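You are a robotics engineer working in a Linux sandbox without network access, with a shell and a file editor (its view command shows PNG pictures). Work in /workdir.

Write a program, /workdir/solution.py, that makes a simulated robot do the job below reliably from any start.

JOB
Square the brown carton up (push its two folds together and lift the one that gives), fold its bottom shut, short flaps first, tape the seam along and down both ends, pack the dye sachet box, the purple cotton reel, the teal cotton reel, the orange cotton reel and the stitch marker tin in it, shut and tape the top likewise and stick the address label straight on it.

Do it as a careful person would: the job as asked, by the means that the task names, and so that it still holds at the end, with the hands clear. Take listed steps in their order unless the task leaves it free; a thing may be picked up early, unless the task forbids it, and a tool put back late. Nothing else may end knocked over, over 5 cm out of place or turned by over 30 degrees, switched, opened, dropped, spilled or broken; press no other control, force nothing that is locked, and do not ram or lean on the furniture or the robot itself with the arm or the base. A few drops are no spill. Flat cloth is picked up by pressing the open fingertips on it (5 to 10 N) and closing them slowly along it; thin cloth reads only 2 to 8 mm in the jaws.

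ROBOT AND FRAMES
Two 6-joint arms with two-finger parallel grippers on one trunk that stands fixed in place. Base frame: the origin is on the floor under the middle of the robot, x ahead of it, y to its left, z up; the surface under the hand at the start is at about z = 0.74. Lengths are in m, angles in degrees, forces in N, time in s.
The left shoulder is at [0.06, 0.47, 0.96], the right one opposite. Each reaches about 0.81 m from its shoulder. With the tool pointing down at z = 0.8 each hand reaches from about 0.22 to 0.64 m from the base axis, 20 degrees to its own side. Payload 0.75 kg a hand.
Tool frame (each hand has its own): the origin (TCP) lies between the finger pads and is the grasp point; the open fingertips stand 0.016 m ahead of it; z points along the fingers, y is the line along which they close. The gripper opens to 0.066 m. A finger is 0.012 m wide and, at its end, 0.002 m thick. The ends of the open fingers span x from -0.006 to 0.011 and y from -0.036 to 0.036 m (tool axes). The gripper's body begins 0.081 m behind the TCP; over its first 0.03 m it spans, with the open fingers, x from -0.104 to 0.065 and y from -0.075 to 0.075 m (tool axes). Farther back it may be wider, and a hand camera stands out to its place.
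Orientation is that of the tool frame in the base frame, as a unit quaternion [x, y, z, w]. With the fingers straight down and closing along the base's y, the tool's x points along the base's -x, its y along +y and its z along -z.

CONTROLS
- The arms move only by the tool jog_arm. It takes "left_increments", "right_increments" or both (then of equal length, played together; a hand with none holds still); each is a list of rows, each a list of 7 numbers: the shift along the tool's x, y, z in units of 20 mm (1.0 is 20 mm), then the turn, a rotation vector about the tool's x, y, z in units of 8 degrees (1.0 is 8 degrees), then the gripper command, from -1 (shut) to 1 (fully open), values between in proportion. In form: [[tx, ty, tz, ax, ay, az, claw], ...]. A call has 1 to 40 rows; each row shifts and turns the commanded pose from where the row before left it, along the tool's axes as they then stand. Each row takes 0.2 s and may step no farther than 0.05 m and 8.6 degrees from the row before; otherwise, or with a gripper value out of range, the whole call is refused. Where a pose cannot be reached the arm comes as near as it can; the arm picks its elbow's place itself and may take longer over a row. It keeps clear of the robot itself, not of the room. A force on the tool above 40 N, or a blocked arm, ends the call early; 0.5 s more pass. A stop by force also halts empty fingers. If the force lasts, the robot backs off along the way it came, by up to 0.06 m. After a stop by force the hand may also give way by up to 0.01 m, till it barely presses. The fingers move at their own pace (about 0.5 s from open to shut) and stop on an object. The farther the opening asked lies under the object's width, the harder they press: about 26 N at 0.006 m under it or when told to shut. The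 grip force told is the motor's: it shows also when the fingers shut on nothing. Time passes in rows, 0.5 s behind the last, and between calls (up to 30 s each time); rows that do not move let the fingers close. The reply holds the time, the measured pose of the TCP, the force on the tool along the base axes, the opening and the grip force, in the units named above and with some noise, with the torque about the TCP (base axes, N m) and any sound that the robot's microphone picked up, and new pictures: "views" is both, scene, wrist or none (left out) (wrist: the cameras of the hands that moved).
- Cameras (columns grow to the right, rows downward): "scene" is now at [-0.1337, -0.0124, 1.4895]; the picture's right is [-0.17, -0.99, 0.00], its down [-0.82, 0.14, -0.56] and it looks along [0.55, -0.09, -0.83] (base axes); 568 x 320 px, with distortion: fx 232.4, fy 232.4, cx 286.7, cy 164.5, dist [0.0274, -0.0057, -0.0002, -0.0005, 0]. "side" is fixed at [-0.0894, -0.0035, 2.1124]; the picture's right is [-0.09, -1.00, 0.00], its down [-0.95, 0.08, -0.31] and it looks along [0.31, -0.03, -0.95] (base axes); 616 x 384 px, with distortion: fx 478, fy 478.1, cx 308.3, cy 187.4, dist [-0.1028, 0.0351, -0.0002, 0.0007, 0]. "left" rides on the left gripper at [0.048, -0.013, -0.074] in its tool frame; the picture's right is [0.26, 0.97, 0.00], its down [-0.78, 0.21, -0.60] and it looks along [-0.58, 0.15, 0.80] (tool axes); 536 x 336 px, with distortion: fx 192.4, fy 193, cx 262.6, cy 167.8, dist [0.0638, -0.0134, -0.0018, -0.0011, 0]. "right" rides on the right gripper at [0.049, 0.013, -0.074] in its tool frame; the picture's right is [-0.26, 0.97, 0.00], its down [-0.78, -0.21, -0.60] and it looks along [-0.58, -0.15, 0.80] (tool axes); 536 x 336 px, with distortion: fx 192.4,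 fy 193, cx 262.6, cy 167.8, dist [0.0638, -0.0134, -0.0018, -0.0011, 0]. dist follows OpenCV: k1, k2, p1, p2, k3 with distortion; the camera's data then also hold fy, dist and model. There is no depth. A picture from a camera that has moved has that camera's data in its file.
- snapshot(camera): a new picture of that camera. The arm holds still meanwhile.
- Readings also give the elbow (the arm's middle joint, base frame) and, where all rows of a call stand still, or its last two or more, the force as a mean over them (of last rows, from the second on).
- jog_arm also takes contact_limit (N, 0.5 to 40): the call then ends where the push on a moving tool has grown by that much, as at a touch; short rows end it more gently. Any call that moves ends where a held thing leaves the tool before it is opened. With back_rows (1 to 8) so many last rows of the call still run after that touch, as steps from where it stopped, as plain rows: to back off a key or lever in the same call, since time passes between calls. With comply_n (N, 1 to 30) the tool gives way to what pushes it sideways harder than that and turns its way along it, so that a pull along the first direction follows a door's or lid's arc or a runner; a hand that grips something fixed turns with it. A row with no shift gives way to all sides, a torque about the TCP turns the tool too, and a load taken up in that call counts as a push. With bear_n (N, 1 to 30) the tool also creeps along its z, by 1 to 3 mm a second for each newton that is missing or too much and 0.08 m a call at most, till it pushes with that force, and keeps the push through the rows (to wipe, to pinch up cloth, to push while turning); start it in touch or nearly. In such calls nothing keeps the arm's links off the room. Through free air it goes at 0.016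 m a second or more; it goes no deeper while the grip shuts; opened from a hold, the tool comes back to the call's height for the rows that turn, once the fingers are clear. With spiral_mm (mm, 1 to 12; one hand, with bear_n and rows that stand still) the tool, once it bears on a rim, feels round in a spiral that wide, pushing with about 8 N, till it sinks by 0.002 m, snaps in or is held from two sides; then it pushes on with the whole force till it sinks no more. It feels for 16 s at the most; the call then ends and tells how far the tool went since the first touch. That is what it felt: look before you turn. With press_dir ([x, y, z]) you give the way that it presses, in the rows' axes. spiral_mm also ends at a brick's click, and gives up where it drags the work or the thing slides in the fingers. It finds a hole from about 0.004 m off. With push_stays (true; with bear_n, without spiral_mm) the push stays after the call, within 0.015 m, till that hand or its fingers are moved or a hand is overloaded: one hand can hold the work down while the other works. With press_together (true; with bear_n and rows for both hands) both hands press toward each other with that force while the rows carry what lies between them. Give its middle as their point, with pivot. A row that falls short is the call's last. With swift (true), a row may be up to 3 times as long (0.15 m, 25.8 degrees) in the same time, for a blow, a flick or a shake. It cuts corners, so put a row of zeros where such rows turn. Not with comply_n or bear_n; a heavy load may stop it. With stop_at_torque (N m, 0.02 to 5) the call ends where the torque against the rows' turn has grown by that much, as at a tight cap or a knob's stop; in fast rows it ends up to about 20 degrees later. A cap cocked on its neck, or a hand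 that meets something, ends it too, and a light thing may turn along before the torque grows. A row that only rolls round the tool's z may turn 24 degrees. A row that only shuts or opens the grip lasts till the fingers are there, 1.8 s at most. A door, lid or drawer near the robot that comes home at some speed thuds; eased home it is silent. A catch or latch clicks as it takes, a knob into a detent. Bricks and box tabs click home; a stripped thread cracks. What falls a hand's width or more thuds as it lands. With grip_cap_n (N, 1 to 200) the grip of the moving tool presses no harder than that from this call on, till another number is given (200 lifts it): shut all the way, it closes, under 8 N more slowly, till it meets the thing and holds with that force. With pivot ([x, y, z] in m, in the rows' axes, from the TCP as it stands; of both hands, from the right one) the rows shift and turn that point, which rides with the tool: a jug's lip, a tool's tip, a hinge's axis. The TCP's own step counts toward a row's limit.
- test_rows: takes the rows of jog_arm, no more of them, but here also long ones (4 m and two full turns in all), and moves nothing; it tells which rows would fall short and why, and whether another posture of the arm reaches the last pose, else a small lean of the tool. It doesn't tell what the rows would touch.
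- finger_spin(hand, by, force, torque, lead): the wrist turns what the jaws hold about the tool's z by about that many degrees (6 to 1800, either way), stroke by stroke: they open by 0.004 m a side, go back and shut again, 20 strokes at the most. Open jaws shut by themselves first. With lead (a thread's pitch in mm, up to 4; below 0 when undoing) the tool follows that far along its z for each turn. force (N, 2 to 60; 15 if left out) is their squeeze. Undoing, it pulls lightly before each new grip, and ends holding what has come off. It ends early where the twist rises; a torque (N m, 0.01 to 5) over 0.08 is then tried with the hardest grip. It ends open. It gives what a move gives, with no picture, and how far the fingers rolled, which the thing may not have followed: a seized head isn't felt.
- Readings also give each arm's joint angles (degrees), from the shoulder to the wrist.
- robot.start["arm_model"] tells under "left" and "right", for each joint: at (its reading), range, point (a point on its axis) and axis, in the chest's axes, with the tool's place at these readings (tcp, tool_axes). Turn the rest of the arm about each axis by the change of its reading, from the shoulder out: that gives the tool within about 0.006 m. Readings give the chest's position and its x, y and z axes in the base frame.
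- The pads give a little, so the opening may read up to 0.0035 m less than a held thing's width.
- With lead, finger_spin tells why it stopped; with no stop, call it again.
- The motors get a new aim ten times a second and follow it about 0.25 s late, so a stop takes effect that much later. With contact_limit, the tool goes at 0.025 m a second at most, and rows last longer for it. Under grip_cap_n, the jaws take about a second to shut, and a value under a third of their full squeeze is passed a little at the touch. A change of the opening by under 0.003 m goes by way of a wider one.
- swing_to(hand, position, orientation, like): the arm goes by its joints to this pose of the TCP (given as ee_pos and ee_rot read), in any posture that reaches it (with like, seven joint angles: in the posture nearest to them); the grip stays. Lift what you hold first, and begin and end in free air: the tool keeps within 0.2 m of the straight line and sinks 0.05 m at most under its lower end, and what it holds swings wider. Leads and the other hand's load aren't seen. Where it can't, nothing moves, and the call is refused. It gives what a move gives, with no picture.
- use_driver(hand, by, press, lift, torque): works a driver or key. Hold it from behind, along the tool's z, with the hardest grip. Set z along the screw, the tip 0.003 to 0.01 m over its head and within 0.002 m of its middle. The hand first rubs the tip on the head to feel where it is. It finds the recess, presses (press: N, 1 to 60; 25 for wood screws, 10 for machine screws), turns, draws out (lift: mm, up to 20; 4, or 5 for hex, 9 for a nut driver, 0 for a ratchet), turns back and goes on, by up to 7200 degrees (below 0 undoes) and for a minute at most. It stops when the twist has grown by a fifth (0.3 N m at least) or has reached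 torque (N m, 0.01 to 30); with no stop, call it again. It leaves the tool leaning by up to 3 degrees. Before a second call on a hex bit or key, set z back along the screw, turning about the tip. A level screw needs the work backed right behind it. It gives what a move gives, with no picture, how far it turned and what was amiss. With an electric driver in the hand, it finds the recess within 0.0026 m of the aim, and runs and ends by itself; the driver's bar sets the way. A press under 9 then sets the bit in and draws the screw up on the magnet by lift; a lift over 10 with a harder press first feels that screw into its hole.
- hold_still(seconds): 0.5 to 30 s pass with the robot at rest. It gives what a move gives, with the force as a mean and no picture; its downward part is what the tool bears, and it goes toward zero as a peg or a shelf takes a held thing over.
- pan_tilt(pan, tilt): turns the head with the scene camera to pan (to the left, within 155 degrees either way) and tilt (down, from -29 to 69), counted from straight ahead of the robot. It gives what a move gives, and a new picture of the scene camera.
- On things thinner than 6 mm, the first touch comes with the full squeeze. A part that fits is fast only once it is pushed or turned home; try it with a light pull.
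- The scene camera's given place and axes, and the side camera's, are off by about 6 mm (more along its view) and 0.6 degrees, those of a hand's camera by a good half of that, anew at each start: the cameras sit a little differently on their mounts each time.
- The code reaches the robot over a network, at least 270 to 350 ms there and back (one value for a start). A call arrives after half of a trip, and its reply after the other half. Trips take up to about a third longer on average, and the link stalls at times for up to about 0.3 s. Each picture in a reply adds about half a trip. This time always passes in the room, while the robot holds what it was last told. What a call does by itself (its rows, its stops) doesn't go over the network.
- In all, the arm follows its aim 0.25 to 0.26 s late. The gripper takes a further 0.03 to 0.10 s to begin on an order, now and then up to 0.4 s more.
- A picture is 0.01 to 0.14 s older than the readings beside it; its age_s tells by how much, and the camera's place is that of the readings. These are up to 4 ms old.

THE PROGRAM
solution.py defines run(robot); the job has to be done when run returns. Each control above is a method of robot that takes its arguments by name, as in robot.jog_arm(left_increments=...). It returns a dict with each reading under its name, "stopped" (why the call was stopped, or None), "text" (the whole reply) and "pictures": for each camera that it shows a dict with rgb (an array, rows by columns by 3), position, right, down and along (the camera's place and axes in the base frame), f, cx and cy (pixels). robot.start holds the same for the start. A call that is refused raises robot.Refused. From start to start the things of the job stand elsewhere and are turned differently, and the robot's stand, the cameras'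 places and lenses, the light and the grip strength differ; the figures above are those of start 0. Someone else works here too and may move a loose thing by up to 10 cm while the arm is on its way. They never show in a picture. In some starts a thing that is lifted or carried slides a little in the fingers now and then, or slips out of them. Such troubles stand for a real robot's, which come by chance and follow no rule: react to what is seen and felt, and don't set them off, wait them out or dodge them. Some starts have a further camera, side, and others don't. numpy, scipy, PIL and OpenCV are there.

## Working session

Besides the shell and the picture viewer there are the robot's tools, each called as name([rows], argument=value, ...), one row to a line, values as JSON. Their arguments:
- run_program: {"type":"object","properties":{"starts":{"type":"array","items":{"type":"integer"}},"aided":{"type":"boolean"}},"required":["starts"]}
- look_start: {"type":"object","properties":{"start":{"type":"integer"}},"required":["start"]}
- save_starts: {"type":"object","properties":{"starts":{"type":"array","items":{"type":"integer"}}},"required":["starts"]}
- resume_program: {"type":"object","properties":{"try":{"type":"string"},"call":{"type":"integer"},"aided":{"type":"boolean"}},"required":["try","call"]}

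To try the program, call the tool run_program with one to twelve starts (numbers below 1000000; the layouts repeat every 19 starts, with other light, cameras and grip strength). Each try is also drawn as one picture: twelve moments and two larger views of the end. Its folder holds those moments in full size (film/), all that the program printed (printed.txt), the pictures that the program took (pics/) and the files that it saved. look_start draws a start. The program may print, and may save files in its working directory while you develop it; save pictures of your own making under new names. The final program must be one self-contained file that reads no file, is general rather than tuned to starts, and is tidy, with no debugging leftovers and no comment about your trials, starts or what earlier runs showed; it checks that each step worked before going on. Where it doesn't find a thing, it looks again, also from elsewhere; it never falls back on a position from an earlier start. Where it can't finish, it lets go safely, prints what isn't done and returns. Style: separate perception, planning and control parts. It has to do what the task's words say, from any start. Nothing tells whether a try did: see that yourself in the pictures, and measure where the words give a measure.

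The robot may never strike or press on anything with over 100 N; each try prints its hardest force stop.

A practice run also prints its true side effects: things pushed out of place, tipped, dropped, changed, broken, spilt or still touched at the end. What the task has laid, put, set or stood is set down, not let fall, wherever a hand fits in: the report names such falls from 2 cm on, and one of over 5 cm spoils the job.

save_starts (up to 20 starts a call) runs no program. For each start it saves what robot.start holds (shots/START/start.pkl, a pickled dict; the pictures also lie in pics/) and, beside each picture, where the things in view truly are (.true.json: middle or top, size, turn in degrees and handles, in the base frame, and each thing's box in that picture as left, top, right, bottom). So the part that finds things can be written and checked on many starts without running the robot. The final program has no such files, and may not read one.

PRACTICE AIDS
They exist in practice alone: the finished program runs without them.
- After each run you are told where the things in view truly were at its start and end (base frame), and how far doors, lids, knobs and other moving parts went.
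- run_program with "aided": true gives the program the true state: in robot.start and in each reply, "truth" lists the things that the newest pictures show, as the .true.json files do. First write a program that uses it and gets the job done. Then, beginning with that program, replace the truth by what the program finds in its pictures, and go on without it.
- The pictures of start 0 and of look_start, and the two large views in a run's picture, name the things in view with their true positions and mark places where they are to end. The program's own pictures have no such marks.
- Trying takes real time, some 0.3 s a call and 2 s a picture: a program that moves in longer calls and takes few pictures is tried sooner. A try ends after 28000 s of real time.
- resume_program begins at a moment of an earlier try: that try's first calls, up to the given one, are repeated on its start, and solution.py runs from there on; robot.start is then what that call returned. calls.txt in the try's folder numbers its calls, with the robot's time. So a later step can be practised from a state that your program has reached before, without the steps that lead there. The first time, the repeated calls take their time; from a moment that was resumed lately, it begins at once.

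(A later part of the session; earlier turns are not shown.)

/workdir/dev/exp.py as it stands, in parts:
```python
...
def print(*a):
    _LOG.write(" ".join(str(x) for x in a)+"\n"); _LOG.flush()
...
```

```bash
cd /workdir && for f in tape e8 e9 e11 e12 e13 e16 e20 e21; do echo "#### $f"; cat dev/$f.py; done
```

```text
#### tape
class Taper:
    def __init__(s,b,M=(0.360,-0.058,0.9185),yaw=-32):
        s.b=b; s.M=np.array(M); s.u=rot(Z,yaw)@X; s.v=np.cross(Z,s.u); s.B=np.c_[s.u,s.v,Z]
        b.grip['right']=-1; sync(b,('right',)); b.Rg=frame([sd(45),0,-cd(45)],[1,0,1e-3]); b.snap('right'); s.W=Z*4.5; b.force['right']=s.W
        s.off=np.zeros(3); s.dG=np.eye(3); s.hold()
    def hold(s):
        b=s.b; c,G=truegun(b); p,R=b.pose('right'); s.Rg=G.T@R; s.pg=G.T@(p-c)
    def at(s,a,w,z,gamma,F=(0,0,0)):
        G=gunframe(gamma,-s.u); r=s.M+s.B@np.array([a,w,z])+s.off; p=r-G@ROLLER+G@s.pg; F=s.B@np.array(F,float)
        return p,G@s.Rg,None,np.r_[F+s.W,np.cross(r-p,F)+np.cross(G@(np.array([0.03,0,0])-s.pg),s.W)]
    def state(s,tag):
        t=truegun(s.b); r=s.B.T@(t[0]+t[1]@ROLLER-s.M); s.r=r
        print('    >>',tag,'roller',np.round(r*1000,1),'gamma %.1f'%np.degrees(np.arctan2(t[1][:,0]@s.u,-t[1][2,0])),'g',np.round(np.degrees(s.B.T@t[1][:,2])[[0,2]],1),'T',np.round(s.B.T@s.b.last['right_wrist_torque'],2),[l for l in s.b.last['text'].split('\n') if 'heard' in l]); others(s.b)
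    def go(s,tag,*pts,step=0.005,views="wrist"):
        path=[]
        for w in pts:
            w=np.r_[w[:4],w[4] if len(w)>4 else (0,0,0)].astype(float); a=s.now
            n=int(max(1,np.ceil(np.linalg.norm((w-a)[:3])/step),np.ceil(abs(w[3]-a[3])/3),np.ceil(np.abs(w-a)[4:].max()/1.5)))
            for t in np.arange(1,n+1)/n:
                x=a+(w-a)*t; path.append(s.at(*x[:4],x[4:]))
            s.now=w
        s.b.play({'right':path},views=views); s.state(tag)
    def hover(s,a,w,z,gamma,n=2):
        s.now=np.array([a,w,z,gamma,0,0,0.])
        s.b.move('right',*s.at(a,w,z,gamma)[:2],astep=5); s.go('hover',(a,w,z,gamma))
        for i in range(n):
            s.hold(); s.go('fix',(a,w,z,gamma)); s.off+=s.B@(np.array([a,w,z])-s.r)*0.9
        s.go('fixed',(a,w,z,gamma))
#### e8
def go(b):
    b.head(-10,50)
    b.snap('side'); A,C,u,v=folds(b)
    HL=lambda t:rot(v,-t)@frame(-Z,-u); HR=lambda t:rot(v,t)@frame(-Z,u)
    L=lambda d,z,t=14:corner(A-u*d+Z*(z+0.0015),HL(t))
    R=lambda d,z,t=14:corner(C+u*d+Z*(z+0.0015),HR(t))
    b.move2(L(0.015,0.06),R(0.015,0.06))
    b.move2(L(0.015,0.002),R(0.015,0.002),step=0.01)
    b.move2(L(0,.002),R(0,0.0105),step=0.004)
    b.push(left=u*12-2*Z,right=-u*12,views='scene'); show(b,'push')
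    arc=lambda t,tl=14:R(-0.15*(1-np.cos(np.radians(t))),0.007+0.15*np.sin(np.radians(t)),tl)
    b.move2(L(0,.002),arc(10),step=0.005,views='scene'); show(b,'lift')
    for f in (16,20,24):
        b.push(left=u*f-2*Z,right=-u*f,views='scene'); show(b,f)
        if ang(b)>9: break
    for t,f,tl in((20,14,14),(35,9,20),(50,6,30)):
        d=unit(u*(0.22+0.15*np.cos(np.radians(t)))+Z*0.15*np.sin(np.radians(t)))
        glide(b,dict(left=(*L(0,0.002,tl),u*f-1*Z),right=(*arc(t,tl),-d*f)),6,views='scene'); show(b,t)
    B=A+0.22*u+0.003*Z
    def hold(t,e,tl,tr,f,n,tag,gap=0):
        a=B-0.22*(np.cos(np.radians(e))*u-np.sin(np.radians(e))*Z); c=B+0.15*(np.cos(np.radians(t-e))*u+np.sin(np.radians(t-e))*Z); d=unit(c-a)
        up=lambda t:Z*0.006*np.clip((t-45)/40,0,1)
        glide(b,dict(left=(*corner(a-d*gap+up(tl),HL(tl)),d*f),right=(*corner(c+d*gap+up(tr),HR(tr)),-d*f)),n,views='scene'); show(b,tag)
    hold(75,8,50,40,4,8,'a')
    hold(100,26,75,55,3,8,'b')
    hold(130,43,90,70,3,8,'c')
    hold(115,24,75,60,2,8,'d')
    hold(98,4,55,50,1,8,'e')
    hold(85,0,50,45,0,8,'f',0.02)
    b.move2((b.cmd['left'][0]-0.03*u+Z*0.12,b.cmd['left'][1]),(b.cmd['right'][0]+0.05*u+Z*0.05,b.cmd['right'][1]),views='scene')
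    b.snap('side'); b.carton()
#### e9
def tip(P,R): return np.array(P,float)-R[:,2]*0.016,R
def go(b):
    b.snap('side'); T=b.truth()
    l=np.array(T['brown carton left wall']['centre']); r=np.array(T['brown carton right wall']['centre'])
    u=unit((r-l)*[1,1,0]); M=(l+r)/2+0.008*Z
    def hold(M,u,gap,roll,tilt,f,n,tag):
        v=np.cross(Z,u); Q=rot(-u,roll); d=(0.113+gap)*u
        glide(b,dict(left=(*tip(M-d,Q@rot(v,-tilt)@frame(-Z,-u)),u*f),right=(*tip(M+d,Q@rot(v,tilt)@frame(-Z,u)),-u*f)),n,views='scene'); show(b,tag)
    hold(M+0.04*Z,u,0.03,0,65,0,8,'pre')
    hold(M,u,0.02,0,65,0,4,'pre')
    hold(M,u,0.0,0,65,7,6,'squeeze')
    M=np.array([0.40,-0.05,0.92]); u=-Y
    hold(M,u,0,0,88,7,10,'lifted')
    hold(M,u,0,90,90,7,16,'rolled')
    M[2]=0.866
    hold(M,u,0,90,90,7,8,'down')
    hold(M,u,0,90,90,0,4,'loose')
    hold(M,u,0.04,90,90,0,4,'free')
    b.snap('side'); b.carton()
#### e11
def go(b):
    sync(b)
    M=np.array([0.386,-0.045,0.917]); u=-Y; v=X
    HS=(('left',-1),('right',1))
    g=0.75; half=0.033*(g+1)/2
    b.grip={'left':g,'right':g}
    R=rot(u,10)@DOWN
    print(R)
    def at(s,d,z): return tip(M+s*u*(0.11-d+half)+Z*(z+0.005)+v*0.01,R)
    b.move2(at(-1,-0.04,0.04),at(1,-0.04,0.04),views='scene')
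    P=[(-0.03,0.04),(-0.02,0.04),(-0.01,0.04),(0,0.04),(0.01,0.038),(0.02,0.034),(0.028,0.027),(0.034,0.018),(0.038,0.008),(0.04,-0.002),(0.038,-0.012),(0.035,-0.02),(0.032,-0.027)]
    b.play({h:[at(s,*w) for w in P] for h,s in HS},views='scene'); b.carton('down')
    b.play({h:[(*at(s,half+0.002,-0.027),gg) for gg in (0.5,0.2,-0.1,-0.4,-0.7,-1,-1,-1)] for h,s in HS},views='both'); b.carton('pinch')
    b.play({h:[(*at(s,half+0.002,-0.027),gg) for gg in (0,0.5,0.5)] for h,s in HS},views='scene'); b.carton('open')
    b.move2(at(-1,half,0.08),at(1,half,0.08),views='scene'); b.carton('up')
    b.move2(at(-1,-0.05,0.1),at(1,-0.05,0.1),views='scene'); b.carton('up')
    b.last=b.r.hold_still(seconds=10); b.snap('side'); b.carton('later')
#### e12
def go(b):
    b.grip={'left':-1,'right':-1}
    sync(b)
    HS=(('left',-1),('right',1))
    M0=np.array([0.386,-0.046,0.917]); M=np.array([0.36,-0.06,0.917])
    P0={h:b.pose(h) for h,s in HS}
    def car(h,t,dz):
        Q=rot(Z,60*t); return M0+(M-M0)*t+Q@(P0[h][0]-M0)+Z*dz,Q@P0[h][1]
    b.play({h:[car(h,0,0.012),car(h,0,0.022)]+[car(h,t,0.022) for t in np.linspace(0,1,16)]+[car(h,1,0.014),car(h,1,0.006)] for h,s in HS},views='scene'); b.carton('turned')
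    b.play({h:[(*b.cmd[h],g) for g in(0,0.5,0.5)] for h,s in HS})
    b.move2(*[(b.cmd[h][0]+Z*0.06,b.cmd[h][1]) for h,s in HS],views='scene'); b.carton('up')
    i=b.truth()['brown carton inside']; M=np.array(i['top']); M[2]=0.917; u=rot(Z,i['yaw'])@X; v=np.cross(Z,u)
    def long(s,a,r,off=0.008):
        R=rot(u,-s*-50)@frame(-Z,-s*v)
        R=frame(-Z*cd(50)+s*v*sd(50),-s*v*cd(50)-Z*sd(50))
        return tip(M-s*v*(0.076-r*sd(a)+off*cd(a))+Z*(r*cd(a)+0.006*sd(a)+0.008),R)
    b.grip={'left':1,'right':1}
    b.move2((b.cmd['left'][0]+np.array([-0.05,0.06,0.05]),rot(X,-20)@b.cmd['left'][1]),(b.cmd['right'][0]+np.array([0.02,-0.08,0.05]),rot(X,20)@b.cmd['right'][1]))
    b.move2(long(-1,0,0.11,0.05),long(1,0,0.11,0.05))
    b.move2(long(-1,0,0.058,0.03),long(1,0,0.058,0.03),views='scene'); b.carton('pre')
    def row(s,a,k=1):
        r=0.058-0.003*a/90; F=k*0.008*min(a,8+0.39*a)/r
        return (*long(s,a,r),None,F*(s*v*cd(a)-Z*sd(a)))
    for lo,hi in((0,30),(35,60),(65,90)):
        b.play({h:[row(s,a) for a in np.arange(lo,hi+1,5)] for h,s in HS},views='scene'); b.carton('long')
    b.play({h:[row(s,a,max(0,(a-45)/40)) for a in np.arange(83,10,-7)] for h,s in HS},views='scene'); b.carton('rel')
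    b.move2(*[(b.cmd[h][0]+Z*0.03-s*v*0.07,b.cmd[h][1]) for h,s in HS],views='scene'); b.carton('up')
#### e13
def go(b):
    sync(b)
    M=np.array([0.361,-0.056,0.917]); u=rot(Z,-31)@X; v=np.cross(Z,u)
    b.grip={'left':1,'right':1}
    R=frame(-Z+u,-u-Z)
    b.via('left',[(b.cmd['left'][0]+Z*0.03,b.cmd['left'][1]),tip(M-u*0.075+Z*0.095,R)])
    b.move('left',*tip(M-u*0.075+Z*0.06,R),views='both')
    glide(b,{'left':(*tip(M-u*0.075+Z*0.008,R),-Z*18)},10,views='both'); b.carton('hold')
    b.head(-20,48)
    G=rot(Z,10); c=np.array([0.471,-0.456,0.769]); beta=45
    Rg=frame([np.sin(np.radians(beta)),0,-np.cos(np.radians(beta))],[-1,0,-1]); pg=np.array([-0.055,-0.017,-0.008])
    p,R=c+G@pg,G@Rg
    b.via('right',[(p+Z*0.2,R),(p+Z*0.05,R)])
    b.move('right',p,R,step=0.01)
    b.jaw('right',-1,n=5)
    b.move('right',p+Z*0.08,step=0.01)
    b.move('right',p+Z*0.25,step=0.02,views='both'); gun(b); b.carton()
    b.Rg=Rg; c,G=truegun(b); p,R=b.pose('right'); Rg=G.T@R; pg=G.T@(p-c); print('Rg',Rg.tolist(),'pg',pg.tolist())
    def at(r,gamma):
        G=gunframe(gamma,-u); return np.array(r)-G@ROLLER+G@pg,G@Rg
    b.via('right',[at(M+u*0.16-v*0.1+Z*0.08,30),at(M+u*0.16+Z*0.03,0)],astep=5,views='both'); gun(b); b.snap('left'); b.snap('side')
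#### e16
def go(b):
    sync(b,('right',)); b.head(-30,52)
    G=rot(Z,10); c=np.array([0.471,-0.456,0.769])
    beta=28
    Rg=b.Rg=frame([sd(beta),0,-cd(beta)],[1,0,1e-3]); pg=np.array([-0.055,-0.017,-0.008])
    p,R=c+G@pg,G@Rg
    print(ik_all('right',p,R))
    b.move('right',b.cmd['right'][0]-Y*0.1)
    jmove(b,'right',p+Z*0.15,R,near=np.array([0,0,90,0,60,170]))
    b.move('right',p+Z*0.05,R)
    b.move('right',p,R,step=0.01)
    b.jaw('right',-1,n=5,views='wrist'); gun(b,'grip')
    glide(b,{'right':(p+Z*0.06,R,Z*4)},8,views='both'); gun(b,'lift')
    b.move('right',p+Z*0.3,step=0.03,views='both'); gun(b,'moved')
    c,G=truegun(b); p,R=b.pose('right'); Rg=G.T@R; pg=G.T@(p-c); print('Rg',rotvec(Rg@b.Rg.T),'pg',pg)
    M=np.array([0.360,-0.058,0.919]); u=rot(Z,-32)@X; v=np.cross(Z,u)
    def at(a,z,gamma=0,w=0):
        G=gunframe(gamma,-u); return M+u*a+v*w+Z*(z+0.014)-G@ROLLER+G@pg,G@Rg
    for w in ((0.127,-0.05,0),(0.1,0,10),(0.05,0,15),(0,0,20),(-0.05,0,30),(-0.11,0,45),(-0.127,-0.05,60)): print(ik('right',*at(*w)))
    jmove(b,'right',*at(0.1,0.05,10,-0.15),views='both'); gun(b,'hover')
    c,G=truegun(b); p,R=b.pose('right'); Rg=G.T@R; pg=G.T@(p-c); print('Rg',rotvec(Rg@b.Rg.T),'pg',pg)
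    b.snap('side')
#### e20
def go(b):
    T=Taper(b); r=0.014; u,v,M=T.u,T.v,T.M
    b.move('right',*T.at(0.16,-0.05,0.05,0)[:2],astep=5)
    T.hover(0.15,0.0,-0.04,-12)
    T.go('touch',(0.130,0,-0.04,-12,(-6,0,0)))
    T.go('up',(0.130,0,-0.02,-12,(-6,0,0)))
    T.go('up',(0.130,0,0.0,-12,(-5,0,0)))
    T.go('corner',(0.128,0,0.008,-10,(-3.5,0,-1.5)),(0.121,0,0.014,-5,(-2.5,0,-2.5)),(0.11,0,0.016,0,(-1.5,0,-4)),views='both')
    T.go('top',(0.0,0,0.016,15,(-1.5,0,-5)),views='both'); b.carton()
    sync(b,('left',))
    R=frame(-Z*cd(50)-v*sd(50),v*cd(50)-Z*sd(50))
    b.move('left',b.cmd['left'][0]+Z*0.05-u*0.02,step=0.01)
    b.via('left',[tip(M+v*0.09-u*0.03+Z*0.05,R),tip(M+v*0.06-u*0.01+Z*0.03,R)])
    glide(b,{'left':(*tip(M+v*0.06-u*0.01+Z*0.008,R),-Z*15)},6,views='both'); b.carton('hold')
    T.go('top',(-0.105,0,0.016,35,(-1.5,0,-5)),views='both'); b.carton()
    T.go('corner',(-0.118,0,0.012,45,(0,0,-4)),(-0.125,0,0.0,55,(3,0,-3)),(-0.125,0,-0.01,60,(5,0,-1.5)),views='both'); b.carton()
    T.go('down',(-0.125,0,-0.03,65,(6,0,-1.5)),views='both'); b.carton()
    T.go('down',(-0.125,0,-0.05,65,(6,0,-1.5)),views='both'); b.carton()
#### e21
def go(b):
    T=Taper(b); r=0.014; u,v,M=T.u,T.v,T.M
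    b.move('right',*T.at(0.16,-0.05,0.05,0)[:2],astep=5)
    T.hover(0.15,0.0,-0.04,-12,n=1)
    T.go('touch',(0.130,0,-0.04,-12,(-10,0,0)))
    for z in (-0.03,-0.02,-0.01,0): T.go('up',(0.130,0,z,-12,(-10,0,0)))
    T.go('corner',(0.128,0,0.008,-10,(-7,0,-1.5)),(0.121,0,0.014,-5,(-4,0,-5)))
    T.go('corner',(0.11,0,0.016,0,(-1.5,0,-10)))
    for a in (0.09,0.07,0.05,0.03,0.01): T.go('top',(a,0,0.016,min(15,(0.11-a)*200),(-1.5,0,-12)))
    sync(b,('left',))
    R=frame(-Z*cd(50)-v*sd(50),v*cd(50)-Z*sd(50))
    b.move('left',b.cmd['left'][0]+Z*0.05-u*0.02,step=0.01)
    b.via('left',[tip(M+v*0.09-u*0.03+Z*0.05,R),tip(M+v*0.06-u*0.01+Z*0.03,R)])
    glide(b,{'left':(*tip(M+v*0.06-u*0.01+Z*0.008,R),-Z*15)},6,views='both'); b.carton('hold')
    for a in (-0.02,-0.05,-0.08,-0.10): T.go('top',(a,0,0.016,15-a*200,(-1.5,0,-12)))
    T.go('corner',(-0.118,0,0.012,45,(0,0,-8)),(-0.125,0,0.0,55,(5,0,-4)),(-0.125,0,-0.01,60,(8,0,-1.5)),views='both'); b.carton()
    T.go('down',(-0.125,0,-0.03,65,(9,0,-1.5)),views='both'); b.carton()
    T.go('down',(-0.125,0,-0.05,65,(9,0,-1.5)),views='both'); b.carton()
```

```bash
cd /workdir && for f in tools/last.py tools/mk.sh tools/an7.py tools/an8.py tools/zoom.py tools/mont.py tools/ortho.py dev/e23.py; do echo "#### $f"; cat $f; done; cat shots/15/pics/*scene.true.json | head -c 5000
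```

```text
#### tools/last.py
# last.py [run] [first] : print log and make a montage of the pictures of a run
import sys,glob,os,pickle,numpy as np,cv2
runs=sorted(glob.glob('/workdir/runs/*'))
a=sys.argv[1:]
run=runs[-1] if not a or a[0]=='-' else glob.glob('/workdir/runs/'+a[0]+'*')[0]
first=int(a[1]) if len(a)>1 else 1
last=int(a[2]) if len(a)>2 else 10000
print(run); os.system("rm -f /workdir/view/a.png")
on=False
for l in open(run+'/log.txt'):
    w=l.split(' ')[0]
    if w.isdigit(): on=first<=int(w)<=last
    if (on or first<=1) and 'stops so far' not in l: print(l.rstrip()[:230])
L=pickle.load(open(run+'/log.pkl','rb'))
ims=[]
def crop(p):
    im=p['rgb']
    return im
exec(open('/workdir/dev/geo.py').read())
cams=a[3].split(',') if len(a)>3 else ['scene','side','left','right']
for i,e in enumerate(L):
    if i<first or i>last or not e['pics']: continue
    for c,p in e['pics'].items():
        if c not in cams: continue
        im=p['rgb']
        if c in('scene','side'):
            C=Cam(p); u=C.project([0.38,-0.2,0.85]); s=C.K[0,0]/np.linalg.norm(C.pos-[0.38,-0.2,0.85])*0.36
            M=np.array([[240/s,0,240-u[0]*240/s],[0,240/s,170-u[1]*240/s]]); im=cv2.warpAffine(im,M,(480,340),flags=cv2.INTER_CUBIC)
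        else: im=cv2.resize(im,(480,340),interpolation=cv2.INTER_AREA)
        im=im.copy(); cv2.putText(im,f'{i} {c}',(3,14),0,0.5,(255,255,0),1); ims.append(im)
if len(ims)>12: ims=[ims[i] for i in np.linspace(0,len(ims)-1,12).round().astype(int)]
if ims:
    n=4 if len(ims)>6 else 3
    while len(ims)%n: ims.append(ims[0]*0)
    cv2.imwrite('/workdir/view/a.png',cv2.resize(np.vstack([np.hstack(ims[i:i+n]) for i in range(0,len(ims),n)]),None,fx=0.75 if n==4 else 1,fy=0.75 if n==4 else 1,interpolation=cv2.INTER_AREA)[...,::-1])
#### tools/mk.sh
#!/bin/bash
# mk.sh file : build an experiment
cd /workdir; cat dev/geo.py dev/exp.py "$@" > solution.py; python3 -m py_compile solution.py
#### tools/an7.py
import sys,glob,pickle,numpy as np
from scipy.optimize import least_squares
exec(open('/workdir/dev/geo.py').read())
def brown(rgb):
    f=cv2.GaussianBlur(rgb.astype(np.float32),(0,0),0.8); return (f[...,0]-f[...,2])/(f.sum(-1)+30),f.mean(-1)
def fitcam(p,tcp,c,yaw):
    ch,lum=brown(p['rgb']); C=Cam(p); pos0,R0=C.pos.copy(),C.R.copy()
    u=rot(Z,yaw)@X; v=np.cross(Z,u); P=[];N=[];T=[]
    for a in np.arange(-0.1,0.255,0.005):
        for s in(1,-1): P.append(c+u*a+s*v*0.1275+Z*(0.007 if a>0.045 else -0.0)); N.append(s*v); T.append(u)
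    for w in np.arange(-0.12,0.121,0.005):
        if 0.04<abs(w)<0.06 or abs(w)>0.115: continue
        e=0.003 if abs(w)<0.05 else -0.002
        P.append(c-u*(0.11+e)+v*w+Z*0.001); N.append(-u); T.append(v); P.append(c+u*(0.26+e)+v*w+Z*0.006); N.append(u); T.append(v)
    P,N,T=map(np.array,(P,N,T))
    def proj(x,Q):
        D=Rot.from_rotvec(np.radians(x[:3])).as_matrix(); C.R=D@R0; C.pos=tcp+D@(pos0-tcp)+x[3:]/1000; return C.project(Q)
    x=np.zeros(6); sig=np.r_[[4]*3,[8]*3]
    for R in(28,20,12,6,4,3):
        uv=proj(x,P); t=proj(x,P+T*1e-3)-uv; n=np.c_[-t[:,1],t[:,0]]; n/=np.linalg.norm(n,axis=1)[:,None]+1e-9; n*=np.sign(((proj(x,P+N*1e-3)-uv)*n).sum(1))[:,None]
        k=np.arange(-R-3,R+4); S=(uv[:,None]+n[:,None]*k[None,:,None]).astype(np.float32)
        pr=cv2.remap(ch,S[...,0],S[...,1],cv2.INTER_LINEAR,borderMode=cv2.BORDER_REPLICATE); lu=cv2.remap(lum,S[...,0],S[...,1],cv2.INTER_LINEAR)
        g=(pr[:,2:-4]-pr[:,4:-2])*(pr[:,:-6]>0.1)*(lu[:,6:]>70)*(pr[:,6:]<0.05)
        j=np.clip(g.argmax(1),1,g.shape[1]-2); i=np.arange(len(j)); g2=pr[:,2:-4]-pr[:,4:-2]; a,b,c_=g2[i,j-1],g2[i,j],g2[i,j+1]
        d=j-R+np.clip(0.5*(a-c_)/np.minimum(a-2*b+c_,-1e-6),-.5,.5)
        ok=(g[i,j]>0.05)&(uv>3).all(1)&(uv<[532,332]).all(1)&((P-C.pos)@C.R[:,2]>0.03)
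        tg=uv+n*d[:,None]
        f=least_squares(lambda x:np.r_[((proj(x,P[ok])-tg[ok])*n[ok]).sum(1)*0.5,x/sig],x,loss='cauchy',f_scale=max(0.5,R/8)); x=f.x
    r=f.fun[:-6]*2; cov=np.linalg.inv(f.jac.T@f.jac)
    Jm=f.jac[:-6]; H=Jm.T@Jm; gm=Jm.T@f.fun[:-6]
    return x,(H,gm),ok.sum(),np.median(abs(r))
out={}
for run in sorted(glob.glob('runs/042*')):
    L=pickle.load(open(run+'/log.pkl','rb')); T={t['name']:t for t in L[3]['r']['truth']}
    c=np.array(T['brown carton']['centre']); ax=T['brown carton left wall']; a,b=np.array(T['brown carton']['centre']),np.array(T['brown carton back wall']['centre']); yaw=np.degrees(np.arctan2((b-a)[1],(b-a)[0]))
    for i,e in enumerate(L):
        if not e['pics'] or i<4 or e['name'] in('swing',): continue
        for h,p in e['pics'].items():
            if h not in SIGN: continue
            r=e['r']; R=Rot.from_quat(r[h+'_ee_rot']).as_matrix()
            x,s,n,med=fitcam(p,np.array(r[h+'_ee_pos']),c,yaw); q=q6(r[h+'_joint angles'])
            out.setdefault((run,h),[]).append((q,x,s,n,med,e['name'],R))
pickle.dump(out,open('/tmp/hid.pkl','wb'))
#### tools/an8.py
import sys,pickle,numpy as np
from scipy.optimize import least_squares
exec(open('/workdir/dev/geo.py').read())
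out=pickle.load(open('/tmp/hid.pkl','rb')); K=list(out)
D=[]
for k,key in enumerate(K):
    h=key[1]
    for q,x,(H,gm),n,med,name,R in out[key]:
        if n<90 or med>0.4: continue
        p,R,a,o=chain(h,q); el,w=o[2],o[3]
        g=np.array([sum(m*np.cross(c-o[j],-Z)@a[j] for c,jm,m in((el,1,1.155),(w,2,0.064),(w+R[:,2]*0.1-R[:,0]*0.012,5,1)) if j<=jm) for j in range(6)])
        J=jac(h,q); J=np.r_[J[3:],J[:3]*1000*np.pi/180]
        Hs=np.linalg.inv(np.linalg.inv(H+np.diag(1/np.r_[[4]*3,[8]*3]**2))+np.diag(np.r_[[.1]*3,[.7]*3]**2))
        D.append((k,q,x,np.linalg.cholesky(Hs).T,J,g,R,p))
def pred(y,d,mode):
    k,q,x,W,J,g,R,p=d; o=y[12*k:12*k+12]; sh=y[48:]
    e=o[:6]+sh[:6]*g*(mode>0)+sh[6:12]*np.tanh(g/np.array([1,.01,.01,.003,.005,.001]))*(mode>1)
    return J@e+np.r_[R@o[6:9],R@o[9:12]]
for mode in(0,1,2):
    sig=np.r_[np.tile(np.r_[[2]*6,[.35]*3,[3]*3],4),[1,5,5,50,50,300],[2]*6]
    f=least_squares(lambda y:np.r_[np.concatenate([d[3]@(pred(y,d,mode)-d[2]) for d in D]),y/sig],np.zeros(60),loss='soft_l1')
    y=f.x; print('mode',mode,'cost %.0f'%f.cost,len(D))
    for k in range(4):
        r=np.array([pred(y,d,mode)-d[2] for d in D if d[0]==k]); print(' ',K[k][0][-7:],K[k][1],np.round(y[12*k:12*k+12],2),'med res',np.round(np.median(abs(r),0),1))
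    print('  shared',np.round(y[48:],2))
    if mode==2:
        for k in range(4):
            t=np.array([d[4]@(y[12*k:12*k+6]+y[48:54]*d[5]) for d in D if d[0]==k]); print('  hand error mean',np.round(t.mean(0),1),'sd',np.round(t.std(0),1))
#### tools/zoom.py
# zoom.py run half_m x y z idx:cam ... -> view/a.png crops round a world point
import sys,glob,pickle,numpy as np,cv2
exec(open('/workdir/dev/geo.py').read())
a=sys.argv[1:]
run=sorted(glob.glob('/workdir/runs/*'))[-1] if a[0]=='-' else glob.glob('/workdir/runs/'+a[0]+'*')[0]
L=pickle.load(open(run+'/log.pkl','rb')); half=float(a[1]); P=np.array(a[2:5],float); ims=[]
for w in a[5:]:
    i,c=w.split(':'); p=L[int(i)]['pics'][c]; C=Cam(p); u=C.project(P); s=min(200,C.K[0,0]/np.linalg.norm(C.pos-P)*half); k=200/s
    im=cv2.warpAffine(p['rgb'],np.array([[k,0,200-u[0]*k],[0,k,200-u[1]*k]]),(400,400),flags=cv2.INTER_CUBIC); cv2.putText(im,w,(3,14),0,0.5,(255,255,0),1); ims.append(im)
n=min(4,len(ims))
while len(ims)%n: ims.append(ims[0]*0)
cv2.imwrite('/workdir/view/a.png',np.vstack([np.hstack(ims[i:i+n]) for i in range(0,len(ims),n)])[...,::-1])
#### tools/mont.py
import sys
from PIL import Image, ImageDraw
# usage: mont.py dst cols scale files...
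dst=sys.argv[1]; cols=int(sys.argv[2]); s=float(sys.argv[3]); fs=sys.argv[4:]
ims=[Image.open(f).convert('RGB') for f in fs]
w=int(max(i.width for i in ims)*s); h=int(max(i.height for i in ims)*s)
rows=(len(ims)+cols-1)//cols
M=Image.new('RGB',(w*cols,h*rows))
d=ImageDraw.Draw(M)
for k,(i,f) in enumerate(zip(ims,fs)):
    M.paste(i.resize((int(i.width*s),int(i.height*s)),Image.LANCZOS),((k%cols)*w,(k//cols)*h))
    d.text(((k%cols)*w+3,(k//cols)*h+3),f[-34:],fill=(255,255,0))
M.save(dst)
#### tools/ortho.py
import pickle,sys,numpy as np,cv2
exec(open('/workdir/dev/geo.py').read())
def ortho(pic,z=0.74,x0=0.0,x1=0.85,y0=-0.9,y1=0.7,s=300):
    xs=np.arange(x1,x0,-1/s); ys=np.arange(y1,y0,-1/s)
    P=np.stack(np.broadcast_arrays(xs[:,None],ys[None,:],z),-1)
    uv=Cam(pic).project(P).astype(np.float32)
    im=cv2.remap(pic['rgb'],uv[...,0],uv[...,1],cv2.INTER_CUBIC)
    for x in np.arange(0.2,x1,0.2): cv2.line(im,(0,int((x1-x)*s)),(im.shape[1],int((x1-x)*s)),(255,255,0),1)
    for y in np.arange(-0.8,y1,0.4): cv2.line(im,(int((y1-y)*s),0),(int((y1-y)*s),im.shape[0]),(255,0,0) if abs(y)<1e-6 else (255,255,0),1)
    return im
if __name__=='__main__':
    ims=[]
    for s in range(19):
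        d=pickle.load(open(f'/workdir/shots/{s}/start.pkl','rb')); im=ortho(d['pictures']['side'],s=280); cv2.putText(im,str(s),(3,20),0,0.7,(255,255,255),2); ims.append(im)
    ims.append(ims[0]*0)
    cv2.imwrite('/workdir/view/a.png',np.vstack([np.hstack(ims[i:i+4]) for i in range(0,20,4)])[...,::-1])
#### dev/e23.py
def go(b):
    A,C,u,v=folds(b); M=(A+C)/2
    rng=np.random.default_rng(5); sync(b); b.head(-15,52)
    b.move2(([0.25,0.3,1.1],DOWN),([0.25,-0.45,1.1],DOWN),views='scene')
    for h in('left','right'):
        s=-SIGN[h]; n=0
        while n<22:
            p=np.array([rng.uniform(0.2,0.4),M[1]+s*rng.uniform(-0.05,0.3),rng.uniform(0.86,1.02)])
            R=rot(rot(Z,rng.uniform(0,360))@X,rng.uniform(0,55))@rot(Z,rng.uniform(-180,180))@DOWN
            q=ik(h,p,R,b.q(h)); al=R@unit([-0.58,0.15*s,0.8]); eye=p+R@CAMP[h]
            if q is None or abs(q[3])>90 or q[4]<15 or q[4]>115 or abs(q[5])>160 or q[2]<25 or (p-R[:,2]*0.2)[0]>0.46: continue
            if al@unit(M-eye)<0.9 or np.linalg.norm(M-eye)>0.36: continue
            if min((p+R@np.array(c))[2] for c in((-0.104,0,-0.08),(0.065,0,-0.08),(0,0.075,-0.08),(0,-0.075,-0.08)))<0.9: continue
            n+=1
            b.move(h,np.r_[b.cmd[h][0][:2],1.03]) if ik(h,np.r_[b.cmd[h][0][:2],1.03],b.cmd[h][1]) is not None else None
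            try: b.swing(h,p,R)
            except Exception as e: print('refused',e); continue
            b.last=b.r.hold_still(seconds=0.5); b.snap(h)
            if n%4==0:
                for d in (X*0.02,-X*0.02,Y*0.02,-Y*0.02): b.move(h,p+d,views='wrist') if ik(h,p+d,R) is not None else None
        b.swing(h,[0.25,s*0.4,1.1],DOWN)
{"time_s": 0.0, "things": [{"name": "brown carton", "centre": [0.442, -0.045, 0.742], "size": [0.22, 0.101, 0.004], "yaw": -90.0, "tilt": 0, "foot_top_z": [0.74, 0.743]}, {"name": "dye sachet box", "centre": [0.449, 0.183, 0.755], "size": [0.075, 0.04, 0.03], "yaw": 10.0, "tilt": 0, "foot_top_z": [0.74, 0.77], "box": [239, 145, 252, 166]}, {"name": "brown carton inside", "top": [0.397, -0.045, 0.818], "size": [0.208, 0.138], "yaw": -90.0}, {"name": "purple cotton reel", "centre": [0.362, 0.306, 0.761], "size": [0.049, 0.049, 0.042], "yaw": -159.0, "tilt": 0, "foot_top_z": [0.74, 0.782], "box": [198, 164, 216, 182]}, {"name": "teal cotton reel", "centre": [0.337, 0.23, 0.761], "size": [0.049, 0.049, 0.042], "yaw": -80.0, "tilt": 0, "foot_top_z": [0.74, 0.782], "box": [219, 171, 235, 188]}, {"name": "orange cotton reel", "centre": [0.479, 0.308, 0.761], "size": [0.049, 0.049, 0.042], "yaw": -128.0, "tilt": 0, "foot_top_z": [0.74, 0.782], "box": [206, 140, 221, 156]}, {"name": "stitch marker tin", "centre": [0.38, 0.399, 0.753], "size": [0.049, 0.049, 0.026], "yaw": 77.0, "tilt": 0, "foot_top_z": [0.74, 0.766], "box": [174, 162, 191, 177]}, {"name": "address label", "centre": [0.562, 0.23, 0.815], "size": [0.076, 0.114, 0.0], "yaw": -90.0, "tilt": 0, "foot_top_z": [0.814, 0.816], "box": [222, 112, 247, 133]}, {"name": "brown carton left bottom flap", "centre": [0.357, -0.01, 0.748], "handles": [[0.327, -0.034, 0.749]], "moves": "turns", "axis":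 [0.0, -1.0, 0.03], "pivot": [0.395, -0.01, 0.748], "now": 0.0, "shut_open": [90.0, 0.0], "box": [275, 169, 317, 188]}, {"name": "brown carton front bottom flap", "centre": [0.353, -0.045, 0.742], "handles": [[0.323, -0.009, 0.742]], "moves": "turns", "axis": [0.0, 1.0, 0.0], "pivot": [0.391, -0.045, 0.742], "now": 0.0, "shut_open": [90.0, 0.0], "box": [275, 172, 337, 191]}, {"name": "brown carton left wall", "centre": [0.442, -0.01, 0.748], "moves": "turns", "axis": [-1.0, 0.0, 0.0], "pivot": [0.442, -0.085, 0.749], "now": 2.0, "shut_open": [90.0, 0.0], "box": [275, 150, 317, 170]}, {"name": "brown carton back bottom flap", "centre": [0.353, -0.195, 0.751], "handles": [[0.323, -0.231, 0.751]], "moves": "turns", "axis": [0.0, -1.0, 0.0], "pivot": [0.391, -0.195, 0.751], "now": 0.0, "shut_open": [90.0, 0.0], "box": [318, 170, 382, 191]}, {"name": "brown carton left top flap", "centre": [0.527, -0.01, 0.748], "handles": [[0.557, -0.01, 0.748]], "moves": "turns", "axis": [0.0, 1.0, -0.03], "pivot": [0.489, -0.01, 0.748], "now": 0.0, "shut_open": [90.0, 0.0], "box": [278, 135, 315, 150]}, {"name": "brown carton back wall", "centre": [0.442, -0.195, 0.751], "moves": "turns", "axis": [-1.0, 0.0, 0.0], "pivot": [0.442, -0.305, 0.749], "now": 178.0, "shut_open": [90.0, 0.0], "box": [315, 149, 379, 173]}, {"name": "brown carton front top flap", "centre": [0.531, -0.045, 0.742], "handles": [[0.561, -0.045, 0.742]], "moves": "turns", "axis": [0.0, -1.0, 0.0], "pivot": [0.493, -0.045, 0.742], "now": 0.0, "shut_open": [90.0, 0.0]}, {"name": "brown carton back top flap", "centre": [0.531, -0.195, 0.751], "handles": [[0.561, -0.195, 0.751]], "moves": "turns", "axis": [0.0, 1.0, 0.0], "pivot": [0.493, -0.195, 0.751], "now": 0.0, "shut_open": [90.0, 0.0], "box": [316, 134, 373, 150]}]}
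```

View /workdir/start0/pics/000_scene.png

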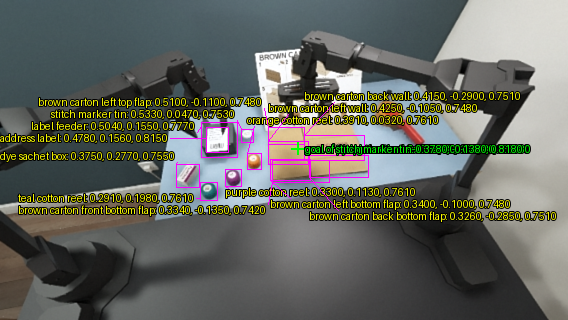

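```bash
cd /workdir && cat > tools/lay2.py <<'E'
import json,glob,numpy as np
for s in range(19):
    T={}
    for f in glob.glob(f'/workdir/shots/{s}/pics/*.true.json'):
        for t in json.load(open(f))['things']: T[t['name']]=t
    o=[]
    for n,t in T.items():
        if n.startswith('brown carton '): continue
        c=t.get('centre') or t.get('top')
        o.append(f"{n.split()[0][:4]}{n.split()[-1][:2]}({c[0]:.2f},{c[1]:.2f}"+(f",{t['yaw']:.0f})" if any(k in n for k in('carton','gun','feeder','dye','leaf')) and 'yaw' in t else ')'))
    print(s,' '.join(sorted(o)))
E
python3 tools/lay2.py; python3 tools/ortho.py
```

```text
0 addrla(0.48,0.16) browca(0.42,-0.14,-93) dyebo(0.38,0.28,152) labefe(0.50,0.15,-92) oranre(0.39,0.03) purpre(0.33,0.11) stitti(0.53,0.05) tealre(0.29,0.20)
1 addrla(0.48,0.23) browca(0.31,-0.04,-99) dyebo(0.36,0.32,94) oranre(0.36,0.14) purpre(0.28,0.15) stitti(0.27,0.25) tealre(0.25,0.37)
2 addrla(0.46,0.18) browca(0.37,-0.11,-90) dyebo(0.28,0.24,-164) oranre(0.38,0.10) purpre(0.30,0.11) stitti(0.47,0.06) tealre(0.40,0.31)
3 addrla(0.46,0.03) browca(0.34,-0.24,-90) dyebo(0.34,0.11,144) labefe(0.49,0.03,-90) oranre(0.36,-0.05) purpre(0.31,0.19) stitti(0.43,-0.10) tealre(0.24,0.03)
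4 addrla(0.50,0.08) dyebo(0.40,0.24,-101) labefe(0.52,0.07,-97) oranre(0.41,0.01) purpre(0.32,-0.00) stitti(0.48,0.24) tealre(0.28,0.07)
5 addrla(0.45,0.11) dyebo(0.29,0.18,-95) labefe(0.47,0.12,-65) oranre(0.32,-0.03) purpre(0.22,-0.07) stitti(0.34,0.09) tealre(0.41,-0.07)
6 addrla(0.47,0.10) dyebo(0.31,0.28,-116) labefe(0.50,0.10,-81) leafle(0.60,-0.20,-86) oranre(0.34,0.02) purpre(0.43,0.28) stitti(0.30,0.16) tealre(0.26,0.03)
7 addrla(0.53,0.20) browca(0.38,-0.15,-87) dyebo(0.48,0.09,13) labefe(0.55,0.20,-90) oranre(0.29,0.04) purpre(0.43,0.21) stitti(0.41,0.31) tealre(0.33,0.34)
8 addrla(0.58,0.14) browca(0.33,-0.03,-82) dyebo(0.33,0.30,46) oranre(0.51,0.02) purpre(0.39,0.14) stitti(0.43,0.21) tealre(0.31,0.19)
9 addrla(0.46,0.23) dyebo(0.26,0.37,-95) labefe(0.49,0.23,-90) oranre(0.29,0.12) purpre(0.35,0.23) stitti(0.36,0.39) tealre(0.40,0.12)
10 addrla(0.51,0.08) browca(0.39,-0.20,-90) dyebo(0.41,0.15,-175) oranre(0.47,0.21) purpre(0.40,0.01) stitti(0.33,0.01) tealre(0.30,0.13)
11 addrla(0.48,0.10) browca(0.36,-0.18,-84) dyebo(0.53,0.24,-79) labefe(0.51,0.09,-108) oranre(0.37,0.08) purpre(0.27,0.01) stitti(0.37,0.16) tealre(0.41,0.29)
12 addrla(0.48,0.08) browca(0.35,-0.15,-78) dyebo(0.26,0.27,161) labefe(0.51,0.08,-96) oranre(0.39,0.01) purpre(0.38,0.23) stitti(0.36,0.10) tealre(0.25,0.04)
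13 addrla(0.48,-0.03) browca(0.34,-0.26,-90) dyebo(0.30,0.12,20) labefe(0.50,-0.03,-83) oranre(0.41,0.10) purpre(0.33,-0.08) stitti(0.26,-0.02) tealre(0.29,0.23)
14 addrla(0.53,0.18) browca(0.34,-0.12,-87) dyebo(0.41,0.22,13) oranre(0.38,0.12) purpre(0.27,0.06) stitti(0.44,0.31) tealre(0.30,0.17)
15 addrla(0.56,0.23) browca(0.44,-0.04,-90) dyebo(0.45,0.18,10) oranre(0.48,0.31) purpre(0.36,0.31) stitti(0.38,0.40) tealre(0.34,0.23)
16 addrla(0.53,-0.01) browca(0.34,-0.25,-86) dyebo(0.27,0.12,-52) oranre(0.36,0.10) purpre(0.36,-0.05) stitti(0.26,-0.08) tealre(0.42,0.21)
17 addrla(0.59,0.12) browca(0.38,-0.18,-87) dyebo(0.45,0.09,164) labefe(0.61,0.11,-110) oranre(0.57,0.24) purpre(0.36,0.18) stitti(0.35,0.04) tealre(0.45,0.20)
18 addrla(0.53,0.14) browca(0.31,-0.10,-99) dyebo(0.24,0.27,-109) oranre(0.38,0.10) purpre(0.24,0.09) stitti(0.27,0.17) tealre(0.39,0.24)
```

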